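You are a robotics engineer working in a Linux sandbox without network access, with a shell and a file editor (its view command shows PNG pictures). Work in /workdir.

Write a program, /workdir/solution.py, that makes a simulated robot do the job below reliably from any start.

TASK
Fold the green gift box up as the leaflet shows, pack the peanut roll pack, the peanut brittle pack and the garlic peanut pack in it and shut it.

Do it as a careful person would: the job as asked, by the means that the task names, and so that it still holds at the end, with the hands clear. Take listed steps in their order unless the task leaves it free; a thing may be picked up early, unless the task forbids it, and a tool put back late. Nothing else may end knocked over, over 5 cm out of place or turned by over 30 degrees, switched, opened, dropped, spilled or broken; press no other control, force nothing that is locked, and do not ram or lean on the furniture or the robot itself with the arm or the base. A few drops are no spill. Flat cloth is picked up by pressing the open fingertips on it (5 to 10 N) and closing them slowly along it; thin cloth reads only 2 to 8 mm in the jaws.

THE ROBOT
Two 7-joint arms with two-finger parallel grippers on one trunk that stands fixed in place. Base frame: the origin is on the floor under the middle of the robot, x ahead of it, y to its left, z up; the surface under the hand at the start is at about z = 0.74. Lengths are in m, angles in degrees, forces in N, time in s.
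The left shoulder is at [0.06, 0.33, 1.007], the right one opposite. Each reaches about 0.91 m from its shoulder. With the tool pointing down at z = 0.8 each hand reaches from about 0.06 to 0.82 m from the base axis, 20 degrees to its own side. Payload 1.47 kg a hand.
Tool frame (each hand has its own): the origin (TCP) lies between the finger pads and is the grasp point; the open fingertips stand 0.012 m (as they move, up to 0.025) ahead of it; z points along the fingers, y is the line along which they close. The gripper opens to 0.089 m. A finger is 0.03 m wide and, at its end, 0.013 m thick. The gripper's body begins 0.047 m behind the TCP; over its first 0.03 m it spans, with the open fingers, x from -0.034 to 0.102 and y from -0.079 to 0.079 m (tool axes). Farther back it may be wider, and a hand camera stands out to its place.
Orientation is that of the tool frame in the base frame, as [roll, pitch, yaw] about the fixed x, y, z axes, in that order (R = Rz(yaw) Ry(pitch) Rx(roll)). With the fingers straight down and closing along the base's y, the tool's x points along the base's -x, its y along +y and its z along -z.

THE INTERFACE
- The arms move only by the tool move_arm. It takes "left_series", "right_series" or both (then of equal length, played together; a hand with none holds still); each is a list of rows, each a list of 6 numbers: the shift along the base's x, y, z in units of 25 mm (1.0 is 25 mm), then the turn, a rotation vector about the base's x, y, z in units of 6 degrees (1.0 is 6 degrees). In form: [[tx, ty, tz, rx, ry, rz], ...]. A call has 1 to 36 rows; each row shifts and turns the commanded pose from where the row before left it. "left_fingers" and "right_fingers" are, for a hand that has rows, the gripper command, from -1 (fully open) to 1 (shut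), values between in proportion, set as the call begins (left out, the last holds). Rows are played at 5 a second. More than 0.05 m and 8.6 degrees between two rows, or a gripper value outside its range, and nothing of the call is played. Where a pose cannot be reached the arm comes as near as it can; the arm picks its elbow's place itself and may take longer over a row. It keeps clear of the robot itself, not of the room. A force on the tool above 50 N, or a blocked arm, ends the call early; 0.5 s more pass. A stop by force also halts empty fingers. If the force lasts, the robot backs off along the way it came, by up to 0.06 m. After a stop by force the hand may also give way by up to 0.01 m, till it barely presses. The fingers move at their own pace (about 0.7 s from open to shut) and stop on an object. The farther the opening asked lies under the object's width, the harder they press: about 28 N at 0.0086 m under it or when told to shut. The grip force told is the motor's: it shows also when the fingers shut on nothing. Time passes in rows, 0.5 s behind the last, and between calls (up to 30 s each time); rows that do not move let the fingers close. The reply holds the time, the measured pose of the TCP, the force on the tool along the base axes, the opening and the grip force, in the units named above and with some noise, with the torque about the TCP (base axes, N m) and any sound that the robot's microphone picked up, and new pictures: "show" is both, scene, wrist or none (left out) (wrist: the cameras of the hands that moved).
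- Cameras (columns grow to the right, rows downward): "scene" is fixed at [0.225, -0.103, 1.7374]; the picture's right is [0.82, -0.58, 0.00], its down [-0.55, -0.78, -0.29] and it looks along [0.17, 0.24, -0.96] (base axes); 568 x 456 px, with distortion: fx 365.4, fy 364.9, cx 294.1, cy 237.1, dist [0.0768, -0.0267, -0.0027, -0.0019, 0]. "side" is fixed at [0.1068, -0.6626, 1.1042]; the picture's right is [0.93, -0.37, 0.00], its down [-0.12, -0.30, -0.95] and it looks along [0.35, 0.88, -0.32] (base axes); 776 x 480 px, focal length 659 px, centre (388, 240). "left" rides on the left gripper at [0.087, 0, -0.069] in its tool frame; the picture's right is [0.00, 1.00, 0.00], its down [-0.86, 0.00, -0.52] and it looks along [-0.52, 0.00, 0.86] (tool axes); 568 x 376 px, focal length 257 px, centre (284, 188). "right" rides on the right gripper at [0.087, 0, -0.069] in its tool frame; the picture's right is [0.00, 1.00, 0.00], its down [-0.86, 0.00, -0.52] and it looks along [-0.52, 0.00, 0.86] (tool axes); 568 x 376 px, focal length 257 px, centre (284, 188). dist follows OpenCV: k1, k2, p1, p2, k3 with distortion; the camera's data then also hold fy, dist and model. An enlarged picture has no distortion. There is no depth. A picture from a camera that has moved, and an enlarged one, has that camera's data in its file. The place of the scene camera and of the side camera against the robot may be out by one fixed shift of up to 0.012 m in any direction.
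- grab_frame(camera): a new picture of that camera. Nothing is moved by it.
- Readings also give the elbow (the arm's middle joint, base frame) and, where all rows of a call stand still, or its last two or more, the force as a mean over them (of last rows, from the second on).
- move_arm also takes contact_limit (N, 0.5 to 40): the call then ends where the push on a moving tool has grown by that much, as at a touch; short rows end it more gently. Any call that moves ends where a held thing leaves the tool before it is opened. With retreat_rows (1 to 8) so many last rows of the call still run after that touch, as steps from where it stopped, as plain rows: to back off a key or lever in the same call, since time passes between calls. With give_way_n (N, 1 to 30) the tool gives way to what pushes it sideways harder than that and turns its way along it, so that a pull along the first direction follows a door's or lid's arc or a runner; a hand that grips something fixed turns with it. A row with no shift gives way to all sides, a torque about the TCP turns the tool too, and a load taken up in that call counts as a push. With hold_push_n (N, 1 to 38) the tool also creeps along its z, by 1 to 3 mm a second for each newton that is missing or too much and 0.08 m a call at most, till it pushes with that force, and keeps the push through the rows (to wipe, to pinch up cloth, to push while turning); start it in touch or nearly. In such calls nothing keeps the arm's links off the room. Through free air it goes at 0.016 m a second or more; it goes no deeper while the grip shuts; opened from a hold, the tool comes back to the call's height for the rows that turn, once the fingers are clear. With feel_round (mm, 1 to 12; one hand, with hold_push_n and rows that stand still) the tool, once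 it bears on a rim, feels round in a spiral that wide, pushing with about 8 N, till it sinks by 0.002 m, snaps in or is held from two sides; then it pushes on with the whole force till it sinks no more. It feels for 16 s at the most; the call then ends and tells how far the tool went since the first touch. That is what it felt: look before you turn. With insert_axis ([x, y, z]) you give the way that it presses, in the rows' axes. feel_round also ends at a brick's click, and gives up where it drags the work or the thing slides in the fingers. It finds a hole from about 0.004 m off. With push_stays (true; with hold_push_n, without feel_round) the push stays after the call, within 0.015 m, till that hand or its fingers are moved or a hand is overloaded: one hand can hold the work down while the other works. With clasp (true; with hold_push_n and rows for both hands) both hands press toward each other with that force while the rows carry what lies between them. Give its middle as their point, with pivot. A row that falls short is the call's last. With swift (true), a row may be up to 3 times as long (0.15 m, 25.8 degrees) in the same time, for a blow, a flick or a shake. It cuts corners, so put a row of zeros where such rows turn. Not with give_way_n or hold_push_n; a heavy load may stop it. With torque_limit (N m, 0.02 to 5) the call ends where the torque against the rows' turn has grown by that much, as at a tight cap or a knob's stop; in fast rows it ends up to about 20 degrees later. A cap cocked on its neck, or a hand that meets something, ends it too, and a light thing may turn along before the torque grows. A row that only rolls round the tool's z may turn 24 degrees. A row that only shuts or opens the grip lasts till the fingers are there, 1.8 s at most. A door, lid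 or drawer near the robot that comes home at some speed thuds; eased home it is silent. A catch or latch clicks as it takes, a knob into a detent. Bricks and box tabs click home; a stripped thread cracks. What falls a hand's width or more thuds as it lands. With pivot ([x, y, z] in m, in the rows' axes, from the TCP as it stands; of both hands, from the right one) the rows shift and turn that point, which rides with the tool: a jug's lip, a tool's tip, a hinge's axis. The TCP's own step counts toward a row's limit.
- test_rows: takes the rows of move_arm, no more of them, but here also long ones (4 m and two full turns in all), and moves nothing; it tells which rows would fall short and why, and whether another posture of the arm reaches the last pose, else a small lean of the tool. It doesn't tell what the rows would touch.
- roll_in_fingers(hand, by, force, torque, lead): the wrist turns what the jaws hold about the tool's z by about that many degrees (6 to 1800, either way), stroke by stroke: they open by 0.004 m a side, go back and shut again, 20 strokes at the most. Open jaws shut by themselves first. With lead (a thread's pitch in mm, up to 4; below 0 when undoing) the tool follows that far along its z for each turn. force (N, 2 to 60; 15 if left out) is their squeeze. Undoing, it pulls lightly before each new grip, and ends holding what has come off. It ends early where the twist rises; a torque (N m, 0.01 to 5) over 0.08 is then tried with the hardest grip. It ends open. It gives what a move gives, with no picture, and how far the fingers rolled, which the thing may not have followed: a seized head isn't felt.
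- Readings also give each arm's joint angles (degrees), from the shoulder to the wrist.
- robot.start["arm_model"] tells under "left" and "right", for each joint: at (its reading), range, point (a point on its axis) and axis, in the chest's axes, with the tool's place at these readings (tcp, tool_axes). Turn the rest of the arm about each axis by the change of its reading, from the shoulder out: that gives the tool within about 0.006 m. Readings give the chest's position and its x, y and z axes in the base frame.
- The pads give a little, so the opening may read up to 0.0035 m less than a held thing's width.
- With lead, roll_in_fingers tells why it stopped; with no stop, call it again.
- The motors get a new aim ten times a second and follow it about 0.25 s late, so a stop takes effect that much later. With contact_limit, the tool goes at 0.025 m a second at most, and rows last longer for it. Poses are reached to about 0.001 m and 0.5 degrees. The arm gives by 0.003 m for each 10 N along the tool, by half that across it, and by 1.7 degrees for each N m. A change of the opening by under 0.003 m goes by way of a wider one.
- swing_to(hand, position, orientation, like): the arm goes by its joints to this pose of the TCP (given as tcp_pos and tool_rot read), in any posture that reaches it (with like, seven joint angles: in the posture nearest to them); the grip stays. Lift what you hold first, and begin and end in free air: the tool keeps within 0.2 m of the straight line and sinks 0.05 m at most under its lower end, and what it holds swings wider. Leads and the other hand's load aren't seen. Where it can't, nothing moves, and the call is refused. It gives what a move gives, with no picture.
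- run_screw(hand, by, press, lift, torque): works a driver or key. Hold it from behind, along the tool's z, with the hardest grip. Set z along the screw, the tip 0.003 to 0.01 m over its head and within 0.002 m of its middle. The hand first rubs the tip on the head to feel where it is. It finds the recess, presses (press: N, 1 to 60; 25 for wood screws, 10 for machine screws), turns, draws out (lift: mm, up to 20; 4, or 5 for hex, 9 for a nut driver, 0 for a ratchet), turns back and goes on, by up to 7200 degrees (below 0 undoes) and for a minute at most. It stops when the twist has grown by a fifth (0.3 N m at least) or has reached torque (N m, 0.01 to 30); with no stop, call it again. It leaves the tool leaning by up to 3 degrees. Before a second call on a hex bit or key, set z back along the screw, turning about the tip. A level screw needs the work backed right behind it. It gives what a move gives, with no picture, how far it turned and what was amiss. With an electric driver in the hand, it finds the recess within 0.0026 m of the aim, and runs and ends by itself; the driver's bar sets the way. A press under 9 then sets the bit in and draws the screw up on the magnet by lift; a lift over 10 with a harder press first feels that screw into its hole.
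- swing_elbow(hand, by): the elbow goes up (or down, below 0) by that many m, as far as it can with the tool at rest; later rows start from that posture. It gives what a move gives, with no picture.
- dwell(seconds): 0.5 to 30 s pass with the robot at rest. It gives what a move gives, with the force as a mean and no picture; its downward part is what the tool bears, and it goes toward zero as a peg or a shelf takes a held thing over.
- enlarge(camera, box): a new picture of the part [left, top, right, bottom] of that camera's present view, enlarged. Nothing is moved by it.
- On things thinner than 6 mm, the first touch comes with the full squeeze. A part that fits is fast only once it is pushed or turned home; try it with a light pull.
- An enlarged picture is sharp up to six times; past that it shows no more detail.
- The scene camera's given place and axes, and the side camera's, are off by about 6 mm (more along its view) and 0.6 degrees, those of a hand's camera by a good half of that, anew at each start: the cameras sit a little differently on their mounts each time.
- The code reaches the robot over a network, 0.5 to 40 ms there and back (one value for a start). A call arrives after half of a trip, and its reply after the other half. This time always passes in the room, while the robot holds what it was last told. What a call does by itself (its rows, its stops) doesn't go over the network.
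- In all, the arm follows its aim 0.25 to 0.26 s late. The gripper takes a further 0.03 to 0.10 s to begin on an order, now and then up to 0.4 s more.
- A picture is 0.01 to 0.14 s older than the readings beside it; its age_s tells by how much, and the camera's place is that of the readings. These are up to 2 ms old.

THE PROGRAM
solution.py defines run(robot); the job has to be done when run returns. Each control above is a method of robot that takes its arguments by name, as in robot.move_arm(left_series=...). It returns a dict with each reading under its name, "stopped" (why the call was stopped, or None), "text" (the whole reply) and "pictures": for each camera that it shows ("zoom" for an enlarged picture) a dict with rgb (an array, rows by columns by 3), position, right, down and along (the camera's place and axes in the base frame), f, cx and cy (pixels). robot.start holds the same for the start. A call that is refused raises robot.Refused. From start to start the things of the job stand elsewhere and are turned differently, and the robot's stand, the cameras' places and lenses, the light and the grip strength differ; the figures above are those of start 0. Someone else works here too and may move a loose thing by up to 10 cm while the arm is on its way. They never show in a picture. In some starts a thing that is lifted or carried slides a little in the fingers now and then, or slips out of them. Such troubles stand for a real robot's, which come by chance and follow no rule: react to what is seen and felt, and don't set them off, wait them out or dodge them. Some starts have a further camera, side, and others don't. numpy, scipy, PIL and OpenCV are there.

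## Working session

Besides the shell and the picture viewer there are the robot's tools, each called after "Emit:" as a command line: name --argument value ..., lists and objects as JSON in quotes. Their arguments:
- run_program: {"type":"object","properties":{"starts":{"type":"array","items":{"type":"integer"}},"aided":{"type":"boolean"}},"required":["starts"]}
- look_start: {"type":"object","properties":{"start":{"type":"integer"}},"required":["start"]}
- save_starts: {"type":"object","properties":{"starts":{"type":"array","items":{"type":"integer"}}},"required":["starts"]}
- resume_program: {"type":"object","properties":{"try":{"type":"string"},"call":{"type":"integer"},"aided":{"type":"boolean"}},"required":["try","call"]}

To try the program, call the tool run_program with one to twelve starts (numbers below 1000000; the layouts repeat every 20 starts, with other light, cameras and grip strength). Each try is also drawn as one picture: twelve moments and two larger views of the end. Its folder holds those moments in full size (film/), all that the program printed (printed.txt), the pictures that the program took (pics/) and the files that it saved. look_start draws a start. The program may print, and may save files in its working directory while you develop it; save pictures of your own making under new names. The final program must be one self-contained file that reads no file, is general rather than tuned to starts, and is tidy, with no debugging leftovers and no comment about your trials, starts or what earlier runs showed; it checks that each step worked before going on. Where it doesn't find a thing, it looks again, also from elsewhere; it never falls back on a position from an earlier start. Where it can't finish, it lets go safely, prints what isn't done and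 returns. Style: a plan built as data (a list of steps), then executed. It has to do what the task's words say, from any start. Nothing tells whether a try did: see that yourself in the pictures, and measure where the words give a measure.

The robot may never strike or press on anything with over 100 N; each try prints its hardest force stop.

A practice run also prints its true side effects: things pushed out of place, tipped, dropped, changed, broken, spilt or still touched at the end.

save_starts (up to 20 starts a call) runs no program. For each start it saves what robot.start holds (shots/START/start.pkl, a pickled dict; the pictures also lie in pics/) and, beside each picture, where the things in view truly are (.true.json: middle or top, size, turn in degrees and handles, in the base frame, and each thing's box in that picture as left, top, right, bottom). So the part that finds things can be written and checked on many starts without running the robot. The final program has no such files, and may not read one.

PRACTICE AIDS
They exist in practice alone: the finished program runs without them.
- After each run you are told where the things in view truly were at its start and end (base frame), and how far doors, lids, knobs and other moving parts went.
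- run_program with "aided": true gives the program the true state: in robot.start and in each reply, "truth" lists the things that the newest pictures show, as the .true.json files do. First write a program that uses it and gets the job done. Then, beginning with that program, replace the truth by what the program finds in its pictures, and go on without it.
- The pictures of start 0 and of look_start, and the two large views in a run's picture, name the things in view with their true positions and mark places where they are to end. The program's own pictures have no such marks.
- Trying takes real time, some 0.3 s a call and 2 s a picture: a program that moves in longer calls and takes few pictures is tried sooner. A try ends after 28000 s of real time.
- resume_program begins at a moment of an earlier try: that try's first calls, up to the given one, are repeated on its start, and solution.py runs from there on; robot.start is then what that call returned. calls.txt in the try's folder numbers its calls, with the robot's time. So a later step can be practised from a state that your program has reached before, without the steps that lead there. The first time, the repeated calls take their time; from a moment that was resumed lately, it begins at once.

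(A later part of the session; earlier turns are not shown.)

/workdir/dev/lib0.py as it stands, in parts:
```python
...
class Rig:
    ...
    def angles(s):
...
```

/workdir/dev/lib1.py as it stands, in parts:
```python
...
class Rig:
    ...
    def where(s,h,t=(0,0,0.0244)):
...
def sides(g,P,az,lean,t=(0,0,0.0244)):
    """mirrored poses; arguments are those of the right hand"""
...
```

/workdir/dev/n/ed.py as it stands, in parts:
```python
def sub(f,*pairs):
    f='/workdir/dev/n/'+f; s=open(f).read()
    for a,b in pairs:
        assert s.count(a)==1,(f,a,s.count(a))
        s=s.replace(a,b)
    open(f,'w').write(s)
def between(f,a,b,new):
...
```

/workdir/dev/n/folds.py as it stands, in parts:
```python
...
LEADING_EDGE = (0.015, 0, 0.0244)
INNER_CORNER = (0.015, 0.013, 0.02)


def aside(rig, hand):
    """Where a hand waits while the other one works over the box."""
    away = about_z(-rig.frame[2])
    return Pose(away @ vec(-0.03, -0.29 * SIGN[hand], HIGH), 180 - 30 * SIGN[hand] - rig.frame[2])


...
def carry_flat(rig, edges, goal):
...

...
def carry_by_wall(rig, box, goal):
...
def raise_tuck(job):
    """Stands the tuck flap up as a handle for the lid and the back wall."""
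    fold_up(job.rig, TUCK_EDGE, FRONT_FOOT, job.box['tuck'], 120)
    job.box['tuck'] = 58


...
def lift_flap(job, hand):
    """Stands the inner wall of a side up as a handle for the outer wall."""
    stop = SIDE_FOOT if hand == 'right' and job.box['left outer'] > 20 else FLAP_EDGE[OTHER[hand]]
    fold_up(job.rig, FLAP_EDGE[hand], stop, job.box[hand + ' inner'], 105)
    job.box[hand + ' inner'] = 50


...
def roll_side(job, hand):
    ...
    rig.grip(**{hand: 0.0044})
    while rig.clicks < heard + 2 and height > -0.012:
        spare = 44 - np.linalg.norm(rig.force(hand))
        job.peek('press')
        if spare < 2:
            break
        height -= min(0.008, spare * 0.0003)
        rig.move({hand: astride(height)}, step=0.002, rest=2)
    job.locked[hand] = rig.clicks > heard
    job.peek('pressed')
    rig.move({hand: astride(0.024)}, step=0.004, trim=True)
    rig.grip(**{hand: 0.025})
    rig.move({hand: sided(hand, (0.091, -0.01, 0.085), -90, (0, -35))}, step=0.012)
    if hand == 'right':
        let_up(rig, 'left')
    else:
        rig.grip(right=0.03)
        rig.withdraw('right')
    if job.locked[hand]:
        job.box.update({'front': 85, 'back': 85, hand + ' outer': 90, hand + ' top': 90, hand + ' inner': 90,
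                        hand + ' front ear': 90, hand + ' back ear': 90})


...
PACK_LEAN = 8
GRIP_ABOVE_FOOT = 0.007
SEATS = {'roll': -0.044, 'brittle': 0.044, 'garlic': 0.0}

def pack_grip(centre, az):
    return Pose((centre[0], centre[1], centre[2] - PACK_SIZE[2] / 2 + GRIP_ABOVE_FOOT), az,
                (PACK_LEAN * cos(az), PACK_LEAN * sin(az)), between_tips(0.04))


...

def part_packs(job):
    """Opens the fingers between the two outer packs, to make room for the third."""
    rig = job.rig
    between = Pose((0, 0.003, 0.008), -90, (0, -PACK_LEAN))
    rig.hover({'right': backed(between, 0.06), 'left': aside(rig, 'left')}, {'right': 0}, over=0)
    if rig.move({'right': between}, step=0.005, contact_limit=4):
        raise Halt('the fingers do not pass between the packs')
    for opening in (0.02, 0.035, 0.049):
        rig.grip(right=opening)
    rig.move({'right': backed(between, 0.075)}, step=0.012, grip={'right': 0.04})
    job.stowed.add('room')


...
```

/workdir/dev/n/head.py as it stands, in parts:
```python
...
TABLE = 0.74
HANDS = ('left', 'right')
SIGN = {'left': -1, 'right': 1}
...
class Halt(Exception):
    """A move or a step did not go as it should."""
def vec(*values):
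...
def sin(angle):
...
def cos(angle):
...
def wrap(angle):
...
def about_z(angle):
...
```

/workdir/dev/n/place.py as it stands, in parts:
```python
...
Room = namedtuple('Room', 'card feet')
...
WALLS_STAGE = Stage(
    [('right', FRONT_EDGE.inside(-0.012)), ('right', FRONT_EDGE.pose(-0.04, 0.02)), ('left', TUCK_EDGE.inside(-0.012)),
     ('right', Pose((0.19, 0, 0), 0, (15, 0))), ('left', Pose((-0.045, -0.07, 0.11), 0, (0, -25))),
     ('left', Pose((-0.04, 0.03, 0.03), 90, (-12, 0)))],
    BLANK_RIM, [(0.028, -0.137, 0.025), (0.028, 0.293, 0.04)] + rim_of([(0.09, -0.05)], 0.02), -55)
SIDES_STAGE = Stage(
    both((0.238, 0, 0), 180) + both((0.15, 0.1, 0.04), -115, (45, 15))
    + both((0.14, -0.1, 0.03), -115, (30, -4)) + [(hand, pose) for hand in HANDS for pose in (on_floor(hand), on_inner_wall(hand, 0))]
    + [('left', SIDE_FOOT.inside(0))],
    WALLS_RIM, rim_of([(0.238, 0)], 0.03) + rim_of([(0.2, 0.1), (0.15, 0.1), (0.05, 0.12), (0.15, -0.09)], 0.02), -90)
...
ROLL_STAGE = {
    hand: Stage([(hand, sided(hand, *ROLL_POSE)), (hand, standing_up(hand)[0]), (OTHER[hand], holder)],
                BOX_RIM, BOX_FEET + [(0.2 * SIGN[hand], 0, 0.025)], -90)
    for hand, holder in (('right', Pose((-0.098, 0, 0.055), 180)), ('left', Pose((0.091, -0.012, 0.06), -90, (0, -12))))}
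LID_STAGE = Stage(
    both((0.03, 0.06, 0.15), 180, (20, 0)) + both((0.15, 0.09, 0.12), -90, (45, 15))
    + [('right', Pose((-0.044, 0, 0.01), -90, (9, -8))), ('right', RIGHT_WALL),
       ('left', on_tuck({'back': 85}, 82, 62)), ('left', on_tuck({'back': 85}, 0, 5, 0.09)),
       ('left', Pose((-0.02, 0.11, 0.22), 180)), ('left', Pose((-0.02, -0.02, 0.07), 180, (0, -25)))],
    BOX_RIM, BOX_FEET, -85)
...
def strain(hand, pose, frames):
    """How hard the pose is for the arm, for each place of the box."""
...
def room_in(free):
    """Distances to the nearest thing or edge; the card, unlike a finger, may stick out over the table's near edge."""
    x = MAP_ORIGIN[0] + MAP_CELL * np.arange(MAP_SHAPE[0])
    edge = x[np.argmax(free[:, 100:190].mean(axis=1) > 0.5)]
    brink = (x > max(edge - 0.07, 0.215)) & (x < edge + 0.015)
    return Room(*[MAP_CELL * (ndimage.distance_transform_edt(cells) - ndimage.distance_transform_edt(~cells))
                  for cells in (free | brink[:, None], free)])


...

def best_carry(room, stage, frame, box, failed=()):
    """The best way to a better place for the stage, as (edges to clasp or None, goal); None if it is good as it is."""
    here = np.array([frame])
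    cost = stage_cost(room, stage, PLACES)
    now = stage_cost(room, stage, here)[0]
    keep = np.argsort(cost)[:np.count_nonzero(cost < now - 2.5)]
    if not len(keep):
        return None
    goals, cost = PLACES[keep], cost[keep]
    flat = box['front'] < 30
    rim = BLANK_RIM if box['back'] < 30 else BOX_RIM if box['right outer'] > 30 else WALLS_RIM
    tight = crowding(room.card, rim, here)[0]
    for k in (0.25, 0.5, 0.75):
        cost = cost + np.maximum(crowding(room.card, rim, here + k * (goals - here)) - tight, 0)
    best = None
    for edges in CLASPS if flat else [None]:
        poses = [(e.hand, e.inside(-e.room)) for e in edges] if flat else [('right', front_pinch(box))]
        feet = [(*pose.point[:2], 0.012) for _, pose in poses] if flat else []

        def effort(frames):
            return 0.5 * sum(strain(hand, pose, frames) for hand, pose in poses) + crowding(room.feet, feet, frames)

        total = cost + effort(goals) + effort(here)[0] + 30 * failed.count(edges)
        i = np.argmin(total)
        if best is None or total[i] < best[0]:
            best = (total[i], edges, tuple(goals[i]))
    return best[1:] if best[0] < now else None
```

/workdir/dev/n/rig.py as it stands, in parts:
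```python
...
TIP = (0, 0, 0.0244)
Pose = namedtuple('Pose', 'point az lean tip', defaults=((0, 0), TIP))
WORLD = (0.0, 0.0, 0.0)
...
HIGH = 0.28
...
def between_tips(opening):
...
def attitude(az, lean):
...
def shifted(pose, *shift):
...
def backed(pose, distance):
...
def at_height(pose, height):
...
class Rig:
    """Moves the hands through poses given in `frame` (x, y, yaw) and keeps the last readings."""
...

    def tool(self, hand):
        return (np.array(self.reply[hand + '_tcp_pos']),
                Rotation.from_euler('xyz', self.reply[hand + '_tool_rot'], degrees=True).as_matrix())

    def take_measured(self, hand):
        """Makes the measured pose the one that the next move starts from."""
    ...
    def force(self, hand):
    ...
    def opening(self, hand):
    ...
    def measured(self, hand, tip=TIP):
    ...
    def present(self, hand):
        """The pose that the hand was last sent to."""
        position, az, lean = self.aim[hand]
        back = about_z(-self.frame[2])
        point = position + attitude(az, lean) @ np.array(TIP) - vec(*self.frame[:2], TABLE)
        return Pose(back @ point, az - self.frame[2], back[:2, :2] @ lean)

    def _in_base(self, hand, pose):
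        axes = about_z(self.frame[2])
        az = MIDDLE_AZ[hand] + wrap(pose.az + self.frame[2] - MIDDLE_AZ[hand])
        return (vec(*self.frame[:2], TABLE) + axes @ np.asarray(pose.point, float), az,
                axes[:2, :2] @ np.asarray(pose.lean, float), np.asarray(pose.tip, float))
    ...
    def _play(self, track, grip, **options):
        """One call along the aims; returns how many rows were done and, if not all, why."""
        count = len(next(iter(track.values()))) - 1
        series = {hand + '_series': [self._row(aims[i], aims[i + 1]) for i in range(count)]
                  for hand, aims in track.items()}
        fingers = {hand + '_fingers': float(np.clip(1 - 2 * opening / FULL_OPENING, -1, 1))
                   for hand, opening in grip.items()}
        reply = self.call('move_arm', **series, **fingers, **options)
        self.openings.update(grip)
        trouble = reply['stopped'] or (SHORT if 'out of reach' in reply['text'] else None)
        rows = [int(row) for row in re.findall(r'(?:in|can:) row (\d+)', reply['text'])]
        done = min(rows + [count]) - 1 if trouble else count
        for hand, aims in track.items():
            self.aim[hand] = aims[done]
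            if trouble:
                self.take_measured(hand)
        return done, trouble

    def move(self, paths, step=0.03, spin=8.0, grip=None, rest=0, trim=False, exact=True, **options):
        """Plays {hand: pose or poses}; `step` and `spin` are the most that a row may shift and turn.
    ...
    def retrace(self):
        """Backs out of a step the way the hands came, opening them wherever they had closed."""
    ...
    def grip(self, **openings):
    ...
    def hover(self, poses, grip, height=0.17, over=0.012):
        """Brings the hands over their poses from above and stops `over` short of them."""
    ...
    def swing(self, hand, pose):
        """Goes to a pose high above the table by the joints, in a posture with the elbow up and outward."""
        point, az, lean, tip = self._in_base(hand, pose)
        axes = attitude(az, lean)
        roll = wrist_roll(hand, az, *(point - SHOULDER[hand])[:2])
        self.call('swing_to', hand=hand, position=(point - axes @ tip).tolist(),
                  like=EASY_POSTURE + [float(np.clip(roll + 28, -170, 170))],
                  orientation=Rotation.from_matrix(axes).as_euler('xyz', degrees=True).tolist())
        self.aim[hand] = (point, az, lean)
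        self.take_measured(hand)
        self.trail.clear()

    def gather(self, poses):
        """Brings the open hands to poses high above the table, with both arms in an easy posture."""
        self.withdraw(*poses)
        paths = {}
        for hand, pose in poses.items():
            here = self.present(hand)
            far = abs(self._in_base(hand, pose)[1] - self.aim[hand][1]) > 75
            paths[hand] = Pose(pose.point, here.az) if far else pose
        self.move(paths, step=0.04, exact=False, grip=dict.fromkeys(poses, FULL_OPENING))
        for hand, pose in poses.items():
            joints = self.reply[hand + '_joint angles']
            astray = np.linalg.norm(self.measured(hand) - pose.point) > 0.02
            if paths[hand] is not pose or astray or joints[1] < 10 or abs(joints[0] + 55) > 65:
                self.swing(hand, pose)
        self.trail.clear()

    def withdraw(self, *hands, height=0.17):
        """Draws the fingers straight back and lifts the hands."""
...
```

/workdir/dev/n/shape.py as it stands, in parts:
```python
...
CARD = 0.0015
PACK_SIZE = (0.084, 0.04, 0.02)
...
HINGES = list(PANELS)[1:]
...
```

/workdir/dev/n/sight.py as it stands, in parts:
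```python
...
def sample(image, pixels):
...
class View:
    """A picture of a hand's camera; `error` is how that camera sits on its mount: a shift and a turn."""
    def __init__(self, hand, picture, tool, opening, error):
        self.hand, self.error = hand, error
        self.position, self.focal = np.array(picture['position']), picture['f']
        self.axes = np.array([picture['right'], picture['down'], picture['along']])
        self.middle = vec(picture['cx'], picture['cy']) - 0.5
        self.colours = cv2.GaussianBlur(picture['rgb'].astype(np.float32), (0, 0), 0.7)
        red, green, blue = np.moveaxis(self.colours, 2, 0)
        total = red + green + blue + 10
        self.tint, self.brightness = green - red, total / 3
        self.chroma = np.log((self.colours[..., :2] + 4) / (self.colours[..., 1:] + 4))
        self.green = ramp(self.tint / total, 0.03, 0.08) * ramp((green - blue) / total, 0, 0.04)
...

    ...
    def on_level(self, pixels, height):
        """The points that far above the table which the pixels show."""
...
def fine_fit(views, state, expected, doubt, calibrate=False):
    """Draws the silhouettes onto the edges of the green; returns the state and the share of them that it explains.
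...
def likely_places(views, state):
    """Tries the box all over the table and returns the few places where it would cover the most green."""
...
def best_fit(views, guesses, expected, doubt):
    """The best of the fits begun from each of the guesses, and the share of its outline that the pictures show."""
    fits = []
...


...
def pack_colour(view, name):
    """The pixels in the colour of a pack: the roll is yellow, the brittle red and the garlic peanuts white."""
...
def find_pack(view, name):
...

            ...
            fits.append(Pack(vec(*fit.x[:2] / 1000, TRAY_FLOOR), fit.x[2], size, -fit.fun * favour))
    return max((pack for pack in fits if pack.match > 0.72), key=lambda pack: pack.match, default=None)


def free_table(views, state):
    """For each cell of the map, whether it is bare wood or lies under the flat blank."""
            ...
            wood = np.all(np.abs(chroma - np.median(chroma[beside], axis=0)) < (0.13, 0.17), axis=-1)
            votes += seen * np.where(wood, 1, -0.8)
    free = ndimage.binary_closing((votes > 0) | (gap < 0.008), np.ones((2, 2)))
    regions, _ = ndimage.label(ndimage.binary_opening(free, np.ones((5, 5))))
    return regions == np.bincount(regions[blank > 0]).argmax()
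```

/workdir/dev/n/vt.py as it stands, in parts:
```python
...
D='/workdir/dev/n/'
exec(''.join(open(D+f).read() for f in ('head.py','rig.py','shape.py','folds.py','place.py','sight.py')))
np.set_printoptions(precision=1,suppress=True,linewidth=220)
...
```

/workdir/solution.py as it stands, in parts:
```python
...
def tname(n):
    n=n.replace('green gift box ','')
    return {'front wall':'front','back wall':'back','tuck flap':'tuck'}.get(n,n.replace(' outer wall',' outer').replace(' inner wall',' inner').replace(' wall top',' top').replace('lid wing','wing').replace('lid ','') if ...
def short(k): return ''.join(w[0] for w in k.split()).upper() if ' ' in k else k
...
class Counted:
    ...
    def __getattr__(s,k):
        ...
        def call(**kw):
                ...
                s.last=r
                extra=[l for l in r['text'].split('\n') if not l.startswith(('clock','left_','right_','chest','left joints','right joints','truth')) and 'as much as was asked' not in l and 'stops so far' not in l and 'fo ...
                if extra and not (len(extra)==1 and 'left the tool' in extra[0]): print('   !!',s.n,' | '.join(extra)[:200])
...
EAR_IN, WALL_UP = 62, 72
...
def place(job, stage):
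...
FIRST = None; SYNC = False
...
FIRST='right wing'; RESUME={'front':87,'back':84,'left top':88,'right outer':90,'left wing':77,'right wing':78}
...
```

View /workdir/v/m.png

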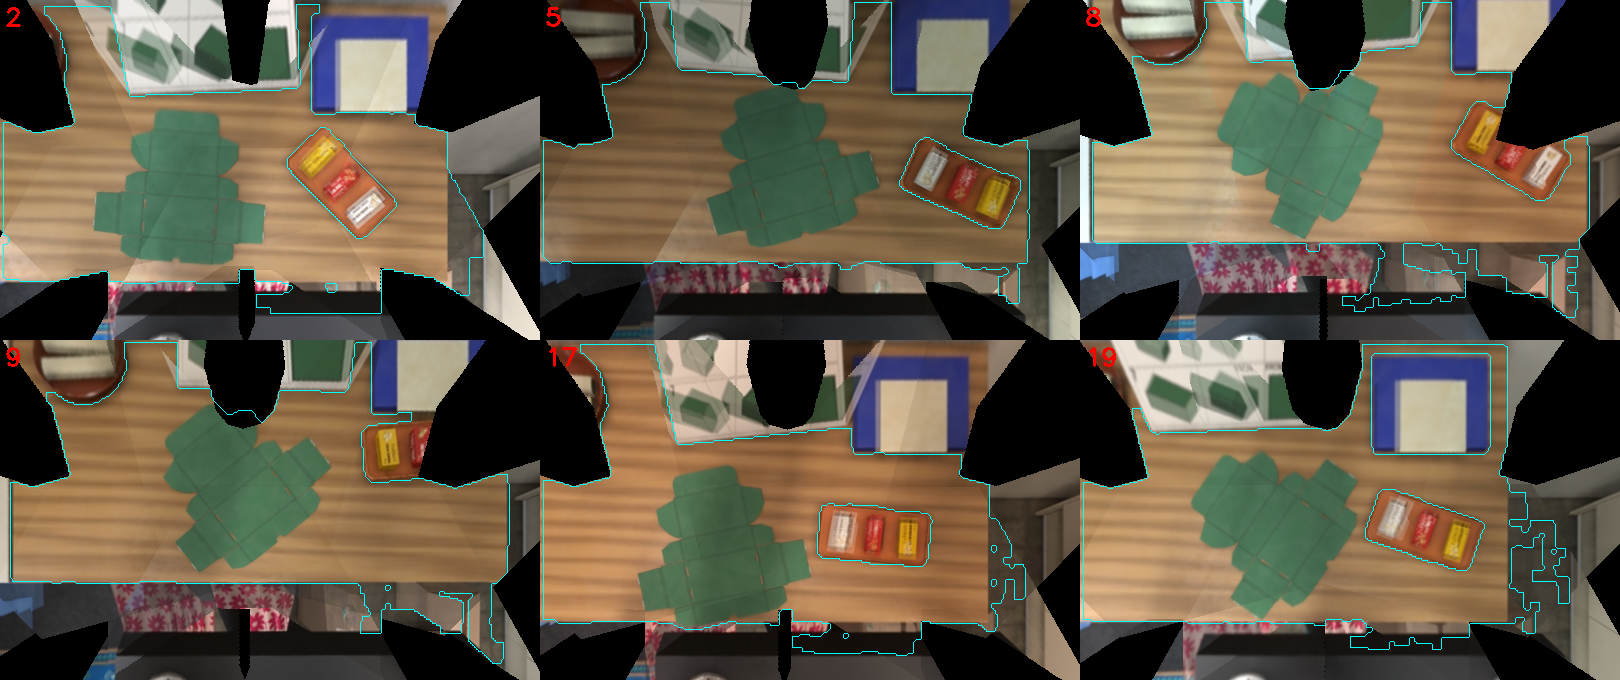

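```bash
cd /workdir/dev/n; python3 - <<'E'
import sys; sys.path.insert(0,'/workdir/dev/n')
from ed import *
sub('sight.py',("""            votes += seen * np.where(wood, 1, -0.8)
    free = ndimage.binary_closing((votes > 0) | (gap < 0.008), np.ones((2, 2)))
    regions, _ = ndimage.label(ndimage.binary_opening(free, np.ones((5, 5))))
    return regions == np.bincount(regions[blank > 0]).argmax()
""","""            brightness = sample(view.brightness, pixels)
            votes += seen * np.where(wood & (brightness > 0.55 * np.median(brightness[beside])), 1, -0.8)
    free = ndimage.binary_opening((votes > 0) | (gap < 0.008), np.ones((3, 3)))
    free[:np.argmax(free[:, 110:220].mean(axis=1) > 0.6)] = False
    return free
"""),("pack.match > 0.72","pack.match > 0.78"),
("def free_table(",'''def packs_inside(views, frame):
    """The names of the packs that the pictures show in the box."""
    def area(view, name):
        rows, columns = np.nonzero(pack_colour(view, name) & view.clear)
        points = (view.on_level(np.c_[columns, rows], 0.022) - vec(*frame[:2], 0)) @ about_z(frame[2])
        points = points[(np.abs(points[:, 0]) < 0.09) & (np.abs(points[:, 1]) < 0.055)]
        return len(np.unique(np.round(points[:, :2] / 0.004), axis=0)) * 0.004 ** 2

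    return {name for name in SEATS if max(area(view, name) for view in views) > 0.3 * PACK_SIZE[0] * PACK_SIZE[1]}


def free_table('''))
sub('place.py',("edge = x[np.argmax(free[:, 100:190].mean(axis=1) > 0.5)]","edge = x[np.argmax(free.any(axis=1))]"),
("def best_carry(room, stage, frame, box, failed=()):","def best_carry(room, stage, frame, box, gain, failed):"),
("np.count_nonzero(cost < now - 2.5)","np.count_nonzero(cost < now - gain)"),
("None if it is good as it is.","None if none gains enough."))
sub('rig.py',('''        position, az, lean = self.aim[hand]
        back = about_z(-self.frame[2])
        point = position + attitude(az, lean) @ np.array(TIP) - vec(*self.frame[:2], TABLE)
        return Pose(back @ point, az - self.frame[2], back[:2, :2] @ lean)
''','''        position, az, lean = self.aim[hand]
        return self.local(Pose(position + attitude(az, lean) @ np.array(TIP) - vec(0, 0, TABLE), az, lean))

    def local(self, pose):
        """A pose whose x and y are those of the base, in the present frame."""
        back = about_z(-self.frame[2])
        return Pose(back @ (pose.point - vec(*self.frame[:2], 0)), pose.az - self.frame[2],
                    back[:2, :2] @ np.asarray(pose.lean, float), pose.tip)
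'''),("        self.withdraw(*poses)\n","        self.withdraw(*poses, height=0.23)\n"),
("    def tool(self, hand):",'''    def picture(self, hand):
        return self.robot.grab_frame(camera=hand)['pictures'][hand]

    def tool(self, hand):'''))
between('folds.py','def pack_grip','def part_packs','''def grip_on(size, foot, az):
    return Pose((foot[0], foot[1], foot[2] + GRIP_ABOVE_FOOT), az, (PACK_LEAN * cos(az), PACK_LEAN * sin(az)),
                between_tips(size[1]))


def check_held(rig, name, size):
    if not size[1] - 0.006 < rig.opening('right') < size[1] + 0.006:
        raise Halt(f'the {name} pack is not between the fingers')


def pick_pack(job, name):
    """Looks at the pack again from just above it, till it is still where it was last seen, and takes it."""
    rig, pack = job.rig, job.search_for(name)
    for _ in range(4):
        pose = min((grip_on(pack.size, pack.foot, pack.yaw + k) for k in (0, 180)),
                   key=lambda pose: strain('right', pose, np.array([WORLD]))[0])
        rig.hover({'right': rig.local(pose)}, {'right': pack.size[1] + 0.02}, over=0.06)
        before, pack = pack, find_pack(job.view('right'), name) or job.search_for(name)
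        if np.linalg.norm(pack.foot - before.foot) < 0.008 and abs(wrap(2 * (pack.yaw - before.yaw))) < 20:
            break
    else:
        raise Halt(f'the {name} pack does not stay in its place')
    pose = rig.local(grip_on(pack.size, pack.foot, pose.az + wrap(2 * (pack.yaw - pose.az)) / 2))
    rig.move({'right': shifted(pose, 0, 0, 0.04)}, step=0.01)
    if rig.move({'right': pose}, step=0.005, contact_limit=5):
        raise Halt(f'the fingers do not pass round the {name} pack')
    rig.grip(right=pack.size[1] - 0.01)
    check_held(rig, name, pack.size)
    rig.move({'right': [shifted(pose, 0, 0, 0.02), at_height(pose, 0.1)]}, step=0.015, rest=2)
    job.peek('lifted')
    return pack.size


def stow_pack(job, name):
    rig, x = job.rig, SEATS[name]
    rig.move({'left': aside(rig, 'left')})
    size = pick_pack(job, name)
    # Beside a side wall the hand leans away from it, so that its knuckles pass over the wall.
    seat = grip_on(size, (x, 0.003, CARD + 0.07 * abs(x)), -90)._replace(lean=(-200 * x, -PACK_LEAN))
    try:
        for pose in (shifted(seat, 0.11 - x, -0.04, 0.09), shifted(seat, 0, -0.012, 0.085), shifted(seat, 0, 0, 0.068)):
            check_held(rig, name, size)
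            rig.move({'right': pose}, step=0.025, spin=6, trim=True)
        job.peek('above')
        check_held(rig, name, size)
    except Halt:
        if rig.opening('right') < size[1] - 0.006:
            rig.trail.clear()
        raise
    if not rig.move({'right': shifted(seat, 0, 0, 0.008)}, step=0.005, contact_limit=4):
        rig.move({'right': shifted(seat, 0, 0, -0.001)}, step=0.002, contact_limit=3)
    job.peek('seated')
    if rig.measured('right')[2] > seat.point[2] + 0.03:
        raise Halt(f'the {name} pack does not go down into the box')
    rig.grip(right=size[1] + 0.006)
    rig.trail.clear()
    rig.move({'right': backed(rig.present('right'), 0.075)}, step=0.01)


''')
sub('folds.py',("    job.stowed.add('room')\n","    job.parted = True\n"),
("""    away = about_z(-rig.frame[2])
    return Pose(away @ vec(-0.03, -0.29 * SIGN[hand], HIGH), 180 - 30 * SIGN[hand] - rig.frame[2])
""","""    return rig.local(Pose(vec(rig.frame[0] - 0.03, rig.frame[1] - 0.29 * SIGN[hand], HIGH), LOOK_FROM[hand]))
"""),
("def aside(","LOOK_FROM = {'left': 60, 'right': -150}\n\n\ndef aside("),
("INNER_CORNER = (0.015, 0.013, 0.02)\n\n\n","INNER_CORNER = (0.015, 0.013, 0.02)\nEAR_IN = 60\n"),
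("    job.locked[hand] = rig.clicks > heard\n","    clicked = rig.clicks > heard\n"),
("    if job.locked[hand]:\n        job.box.update({'front': 85, 'back': 85, hand + ' outer': 90, hand + ' top': 90, hand + ' inner': 90,\n                        hand + ' front ear': 90, hand + ' back ear': 90})",
"""    if clicked:
        job.box.update({'front': 87, 'back': 86, hand + ' outer': 90, hand + ' top': 87, hand + ' inner': 93,
                        hand + ' front ear': 89, hand + ' back ear': 89})
    else:
        job.box.update({hand + ' outer': 55, hand + ' top': 45, hand + ' inner': 60})"""))
E
cat > job.py <<'E'
# ---------------------------------------------------------------- the job

SURVEY = [{'left': Pose((0.42, 0.32, 0.32), 195), 'right': Pose((0.42, -0.04, 0.32), 165)},
          {'left': Pose((0.47, 0.32, HIGH), 0), 'right': Pose((0.47, -0.04, HIGH), 0)}]
PACK_LOOKOUTS = [Pose((x, y, HIGH), az) for x, y, az in (
    (0.42, -0.22, 175), (0.55, -0.27, 180), (0.33, -0.3, 170), (0.42, -0.02, 150), (0.47, -0.2, 0))]


class Job:
    """What is known of the box and the table. A fold notes in `box` the angles that it should leave behind,
    and `look` puts those that the cameras show in their place."""

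    def __init__(self, robot):
        self.rig = Rig(robot)
        self.box = dict.fromkeys(HINGES, 0.0)
        self.camera_errors = {hand: np.zeros(6) for hand in HANDS}
        self.seen = self.room = None
        self.stowed, self.parted = set(), False
        self.failed_carries, self.attempts = [], Counter()

    def locked(self, hand):
        return self.box[hand + ' top'] > 75 and self.box[hand + ' outer'] > 80

    def view(self, hand):
        rig = self.rig
        return View(hand, rig.picture(hand), rig.tool(hand), rig.opening(hand), self.camera_errors[hand])

    def views_from(self, poses):
        self.rig.gather({hand: self.rig.local(pose) for hand, pose in poses.items()})
        return [self.view(hand) for hand in poses]

    def views_of_box(self):
        """Pictures from two opposite corners, so that every edge is seen from two sides."""
        middle = np.clip(self.rig.frame[:2], (0.42, -0.02), (0.53, 0.25))
        return self.views_from({hand: Pose((*middle + 0.15 * vec(cos(az), sin(az)), 0.31), az, 5 * vec(cos(az), sin(az)))
                                for hand, az in LOOK_FROM.items()})

    def note(self, state):
        self.seen = state
        self.rig.frame = (state[0], state[1], wrap(state[2] + 60) - 60)
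        self.box.update(zip(HINGES, state[3:]))

    def survey(self):
        """Finds the flat blank, learns from it how the cameras sit, and maps the free part of the table."""
        flat, doubt = np.zeros(3 + len(HINGES)), np.r_[1, 1, 90, np.full(len(HINGES), 0.3)]
        for hand, pose in SURVEY[0].items():
            self.rig.swing(hand, pose)
        for _ in range(3):
            views = [view for poses in SURVEY for view in self.views_from(poses)]
            state, _ = best_fit(views, likely_places(views, flat), flat, doubt)
            self.note(state)
            views += self.views_of_box()
            for _ in range(2):
                state, share = fine_fit(views, state, np.r_[state[:3], flat[3:]], doubt, calibrate=True)
            if share > 0.85:
                self.note(state)
                self.room = room_in(free_table(views, state))
                self.peek('survey', views, share)
                return
            for error in self.camera_errors.values():
                error[:] = 0
        raise Halt('the flat box is nowhere to be seen')

    def doubt(self):
        """How far the box's place and each of its angles may be from what is expected."""
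        doubt = {name: 1 if name.endswith('top') else 10 for name in HINGES}
        for hand in filter(self.locked, HANDS):
            doubt.update({name: 1 for name in HINGES if name.startswith(hand) and not name.endswith('wing')},
                         front=2, back=4)
        return np.r_[0.01, 0.01, 5, list(doubt.values())]

    def look(self):
        expected, doubt = np.r_[self.rig.frame, list(self.box.values())], self.doubt()
        guesses = [expected, self.seen]
        views = self.views_of_box()
        state, share = best_fit(views, guesses, expected, doubt)
        self.peek('look', views, share, state, expected)
        for poses in SURVEY:
            if share > 0.6:
                break
            views += self.views_from(poses)
            places = [place for guess in guesses for place in likely_places(views, guess)[:2]]
            state, share = best_fit(views, [state] + places, expected, doubt)
            self.peek('again', views, share, state, expected)
        if share < 0.45:
            raise Halt('the box does not stand on the table in any shape that I know')
        self.note(state)
        if self.locked('left') and self.box['lid'] < 20:
            self.stowed = packs_inside(views, self.rig.frame)

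    def search_for(self, name):
        for pose in PACK_LOOKOUTS:
            pack = find_pack(self.views_from({'right': pose})[0], name)
            if pack:
                return pack
        raise Halt(f'the {name} pack is nowhere to be seen')

    def carry_for(self, stage, gain):
        return best_carry(self.room, stage, self.rig.frame, self.box, gain, self.failed_carries)


def carry(job, stage, gain):
    edges, goal = job.carry_for(stage, gain)
    job.failed_carries.append(edges)
    if edges is None:
        carry_by_wall(job.rig, job.box, goal)
    else:
        carry_flat(job.rig, edges, goal)
    job.failed_carries.pop()


# needs: steps that are seen to before each attempt; a step that is not `vital` may stay undone
Step = namedtuple('Step', 'name act done needs tries vital', defaults=((), 4, True))


def placing(stage, purpose, gain=2.5):
    return Step(f'move the box to a handy place for {purpose}', partial(carry, stage=stage, gain=gain),
                lambda job: job.carry_for(stage, gain) is None, vital=False)


def past(**angles):
    """A test whether any of the named hinges is folded past its angle."""
    return lambda job: any(job.box[name.replace('_', ' ')] > angle for name, angle in angles.items())


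def wall_steps():
    in_reach = placing(WALLS_STAGE, 'the long walls', 20)
    handle = Step('stand the tuck flap up', raise_tuck, past(tuck=40))
    return [placing(WALLS_STAGE, 'the long walls'),
            Step('raise the front wall', raise_front, past(front=70), [in_reach], 5),
            Step('raise the back wall', swing_back, past(back=35), [in_reach, handle]),
            Step('crease the back wall', press_back, past(back=68), [in_reach])]


def ear_step(hand):
    return Step(f'fold the {hand} ears in', partial(fold_ears, hand=hand),
                lambda job: min(job.box[f'{hand} front ear'], job.box[f'{hand} back ear']) >= EAR_IN,
                [placing(SIDES_STAGE, 'the sides', 20)])


def side_step(hand):
    handle = Step(f'stand the {hand} inner wall up', partial(lift_flap, hand=hand),
                  lambda job: sum(job.box[f'{hand} {part}'] for part in ('outer', 'top', 'inner')) > 36)
    return Step(f'raise the {hand} outer wall', partial(raise_side, hand=hand), past(**{f'{hand}_outer': 36}),
                [placing(SIDES_STAGE, 'the sides', 20), handle])


def roll_step(hand):
    return Step(f'roll the {hand} inner wall over till its tabs click', partial(roll_side, hand=hand),
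                lambda job: job.locked(hand), [placing(ROLL_STAGE[hand], f'the {hand} tabs')], 3)


def pack_step(name, *needs):
    return Step(f'put the {name} pack in the box', partial(stow_pack, name=name), lambda job: name in job.stowed,
                [placing(LID_STAGE, 'packing', 20), *needs])


def lid_steps():
    wings = [Step(f'fold the {hand} lid wing', partial(fold_wing, hand=hand), past(**{f'{hand}_wing': 83}), vital=False)
             for hand in ('right', 'left')]
    tuck = Step('fold the tuck flap', fold_tuck, past(tuck=55), [placing(LID_STAGE, 'the lid')])
    return [*wings, tuck, Step('shut the lid', shut_lid, past(lid=70), [*wings, tuck], 3),
            Step('press the lid home', press_lid, lambda job: job.box['back'] + job.box['lid'] > 177, (), 2, False)]


PLAN = [
    *wall_steps(),
    placing(SIDES_STAGE, 'the sides'),
    ear_step('left'), ear_step('right'),
    side_step('left'), side_step('right'),
    roll_step('right'), roll_step('left'),
    placing(LID_STAGE, 'packing'),
    pack_step('roll'), pack_step('brittle'),
    pack_step('garlic', Step('make room between the packs', part_packs, lambda job: job.parted, tries=2, vital=False)),
    *lid_steps(),
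]


def carry_out(job, step):
    """Tries a step till the cameras show it done."""
    while not step.done(job):
        if job.attempts[step.name] >= step.tries:
            if step.vital:
                raise Halt(f'I could not {step.name}')
            return
        for need in step.needs:
            carry_out(job, need)
        job.attempts[step.name] += 1
        job.peek('begin', step.name)
        try:
            step.act(job)
        except Halt as halt:
            print(f'Trying to {step.name}: {halt}.')
            job.peek('halt')
            job.rig.retrace()
        job.look()


def run(robot):
    job, left_to_do = Job(robot), list(PLAN)
    try:
        job.survey()
        while left_to_do:
            carry_out(job, left_to_do[0])
            left_to_do.pop(0)
        print('The box is folded, packed and shut.')
    except Halt as halt:
        print(f'Stopped: {halt}. Not done: ' + '; '.join(step.name for step in left_to_do if step.vital) + '.')
        try:
            job.rig.grip(left=0.05, right=0.05)
            job.rig.withdraw(*HANDS, height=HIGH)
        except Halt as halt:
            print(f'The hands could not be lifted clear: {halt}.')
E
cat > aid.py <<'E'


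# ---- development only: logging against the truth, which the job never sees
import os, pickle, time
START=int(os.getcwd().split('start')[-1]) if 'start' in os.getcwd() else 0
np.set_printoptions(precision=1,suppress=True,linewidth=200)
def tname(n):
    n=n.replace('green gift box ','')
    return {'front wall':'front','back wall':'back','tuck flap':'tuck'}.get(n,n.replace(' outer wall',' outer').replace(' inner wall',' inner').replace(' wall top',' top').replace('lid wing','wing').replace('lid ','') if n!='lid' else n)
def short(k): return ''.join(w[0] for w in k.split()).upper() if ' ' in k else k[0].upper()
class Counted:
    def __init__(s,r): s._r=r; s.n=0; s.start=r.start; s.Refused=r.Refused; s.T={}; s.tn=0; s.t0=time.time()
    def __getattr__(s,k):
        f=getattr(s._r,k)
        def call(**kw):
            s.n+=1; r=f(**kw)
            for t in r.get('truth') or []: s.T[tname(t['name'])]=dict(t,n=s.n)
            if k in('move_arm','swing_to'):
                s.tn=s.n
                extra=[l for l in r['text'].split('\n') if not l.startswith(('clock','left_','right_','chest','left joints','right joints','truth')) and 'as much as was asked' not in l and 'stops so far' not in l and 'force on the tool changed' not in l and 'mean' not in l]
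                if extra: LOG('   !!',s.n,' | '.join(extra)[:200])
            return r
        return call
    def fresh(s): return {k:t for k,t in s.T.items() if t['n']>s.tn}
def LOG(*a): print(*a,file=open('log.txt','a'))
def zoom(job,P,half,cam='scene'):
    R=job.rig.robot; c=job.cams[cam]; d=np.array(P)-c['position']; z=d@c['along']
    u=c['cx']+c['f']*(d@c['right'])/z; v=c['cy']+c['f']*(d@c['down'])/z; k=c['f']*half/z; H,W=c['rgb'].shape[:2]
    return R.enlarge(camera=cam,box=[int(max(0,u-k*W/H)),int(max(0,v-k)),int(min(W,u+k*W/H)),int(min(H,v+k))])['pictures']['zoom']
def SAY(*a): pass
PEEK=('halt',); SYNC=False; FIRST=None; STATE=None; LAST=None
_view=Job.view
def view(job,hand):
    rig=job.rig; p=rig.picture(hand); v=View(hand,p,rig.tool(hand),rig.opening(hand),job.camera_errors[hand]); v.raw=(hand,p,rig.tool(hand),rig.opening(hand)); job.lastview=v
    return v
Job.view=view
_find=find_pack
def find_pack(v,name):
    p=_find(v,name); R=JOB.rig.robot; keep(JOB,'pack_'+name,[v]); t=[t for k,t in R.fresh().items() if name in k and k.endswith('pack')]
    LOG('   pack',R.n,name,None if p is None else '%s %.0f m%.2f h%.2f'%(p.foot[:2]*1000,p.yaw,p.match,p.size[2]),t and (t[0]['centre'],t[0]['yaw'],t[0]['tilt'])); return p
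def keep(job,tag,views,**more):
    R=job.rig.robot
    pickle.dump(dict(raw=[v.raw for v in views],truth=R.fresh(),older=dict(R.T),errors=job.camera_errors,seen=job.seen,box=dict(job.box),**more),open('k%03d_%s.pk2'%(R.n,tag),'wb'))
def state_line(s): return ' '.join('%s%.0f'%(short(h),a) for h,a in zip(HINGES,s[3:]) if abs(a)>4 and not (h[-3:] in('ear','top','ner','ter') and a>84))
def peek(job,tag,*a):
    rig=job.rig; R=rig.robot
    if tag=='begin':
        job.stepname=a[0]; LOG('#',R.n,a[0],'t=%.0f real=%.0f'%(rig.reply['clock'],time.time()-R.t0))
        pickle.dump({k:getattr(job,k) for k in ('box','camera_errors','seen','room','stowed','parted')}|dict(frame=rig.frame,room=tuple(job.room)),open('j%03d.pk'%R.n,'wb'))
        if LAST and LAST in a[0]: raise SystemExit
    elif tag=='survey':
        keep(job,tag,a[0],room=tuple(job.room)); t=R.T.get('green gift box'); s=job.seen
        print('survey q%.2f'%a[1],np.round(s[:3]*(1000,1000,1)),t and ((s[:2]-t['centre'][:2])*1000,round(wrap(s[2]-t['yaw']),1)))
    elif tag in('look','again'):
        views,share,s,exp=a; T=R.fresh(); name=''.join(w[:5] for w in job.stepname.replace('the ','').split()[:3]); keep(job,name+('' if tag=='look' else '_again'),views,expected=exp,doubt=job.doubt(),state=s)
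        t=T.get('green gift box'); d=about_z(-exp[2])[:2,:2]@(s[:2]-exp[:2])*1000; err=''
        if t: err=' E%s %.0f%s'%(about_z(-s[2])[:2,:2]@(s[:2]-t['centre'][:2])*1000,wrap(2*(s[2]-t['yaw']))/2,' TILT %d'%t['tilt'] if t['tilt'] else '')
        bad=' '.join('%s=%.0f'%(short(h),T[h]['now']) for h,x in zip(HINGES,s[3:]) if h in T and abs(T[h]['now']-x)>(6 if h[-3:] in('ear','top','ner') else 3))
        packs=[(k.split()[-2][0],np.round(about_z(-s[2])@(vec(*t['centre'])-vec(s[0],s[1],TABLE))*1000).astype(int).tolist(),round(wrap(t['yaw']-s[2])%180),t['tilt']) for k,t in T.items() if k.endswith('pack') and np.hypot(t['centre'][0]-s[0],t['centre'][1]-s[1])<.1]
        LOG(' >',R.n,tag,'q%.2f'%share,np.round(s[:3]*(1000,1000,1)),'moved',d,'%.0f'%wrap(s[2]-exp[2]),state_line(s),'|',err,bad,packs or '')
        print(R.n,name,'q%.2f'%share*int(share<.7),bad,'TILT'*('TILT' in err))
    else:
        LOG('   .',R.n,tag,*(np.round(rig.force(h)).astype(int) for h in HANDS),*(np.round(rig.measured(h)*1000).astype(int) for h in HANDS),*('%.1f'%(1000*rig.opening(h)) for h in HANDS),*([np.round(rig.reply[h+'_joint angles']) for h in HANDS] if tag=='halt' else []))
        if tag in('lifted','above') and 'packs' in PEEK:
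            keep(job,tag,[job.view('right')]); tool=rig.tool('right')
            LOG('     held',[(k.split()[-2],tool[1].T@(vec(*t['centre'])-tool[0])*1000,t['tilt']) for k,t in R.fresh().items() if k.endswith('pack') and np.linalg.norm(vec(*t['centre'])-tool[0])<.05])
        elif tag.startswith(PEEK):
            f=rig.frame
            for cam in job.cams: cv2.imwrite('%s%03d_%s.jpg'%('p' if cam=='scene' else 's',R.n,tag.replace(' ','_')),zoom(job,(f[0]+.02,f[1],TABLE+.07),.17,cam)['rgb'][...,::-1])
            LOG('     ',' '.join('%s=%.0f'%(short(k),t['now']) for k,t in R.fresh().items() if abs(t.get('now',0))>2.5))
Job.peek=peek
_init=Job.__init__; _survey=Job.survey; _run=run; _gather=Rig.gather
def init(job,robot):
    global JOB; JOB=job; _init(job,robot); job.stepname='resume'
    job.cams={c:p for c,p in (robot.start.get('pictures') or {}).items() if c in('scene','side')}
def survey(job):
    if STATE is None: return _survey(job)
    job.cams={'scene':job.rig.robot.grab_frame(camera='scene')['pictures']['scene']}
    try: job.cams['side']=job.rig.robot.grab_frame(camera='side')['pictures']['side']
    except Exception: pass
    d=pickle.load(open(STATE,'rb')); job.rig.frame=d.pop('frame'); job.__dict__.update(d); job.room=Room(*job.room)
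def gather(rig,poses):
    _gather(rig,poses)
    for hand,P in poses.items() if SYNC else ():
        point,az,lean,tip=rig._in_base(hand,P); axes=attitude(az,lean)
        rig.call('swing_to',hand=hand,position=(point-axes@tip).tolist(),like=rig.reply[hand+'_joint angles'],orientation=Rotation.from_matrix(axes).as_euler('xyz',degrees=True).tolist()); rig.take_measured(hand)
Job.__init__=init; Job.survey=survey; Rig.gather=gather
def run(robot):
    if FIRST: PLAN[:]=PLAN[[FIRST in s.name for s in PLAN].index(True):]
    try: _run(Counted(robot))
    except SystemExit: pass
    R=JOB.rig.robot; print('END',R.n,'t=%.0f real=%.0f'%(JOB.rig.reply['clock'],time.time()-R.t0))
E
cat > b.sh <<'E'
#!/bin/bash
# b.sh 'python overrides' : development build
cd /workdir/dev/n; (cat head.py rig.py shape.py folds.py place.py sight.py job.py aid.py; echo "$1") > /workdir/solution.py; cd /workdir; python3 -c "import solution"
E
./b.sh "
def look_test(robot):
    job=Job(Counted(robot)); job.survey(); print('carry',job.carry_for(WALLS_STAGE,2.5) and np.round(np.array(job.carry_for(WALLS_STAGE,2.5)[1])*(1000,1000,1)))
    job.rig.move({'left':aside(job.rig,'left')})
    for n in SEATS: job.search_for(n)
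    print('real',round(time.time()-job.rig.robot.t0))
run=look_test"
```

```text
(no output)
```

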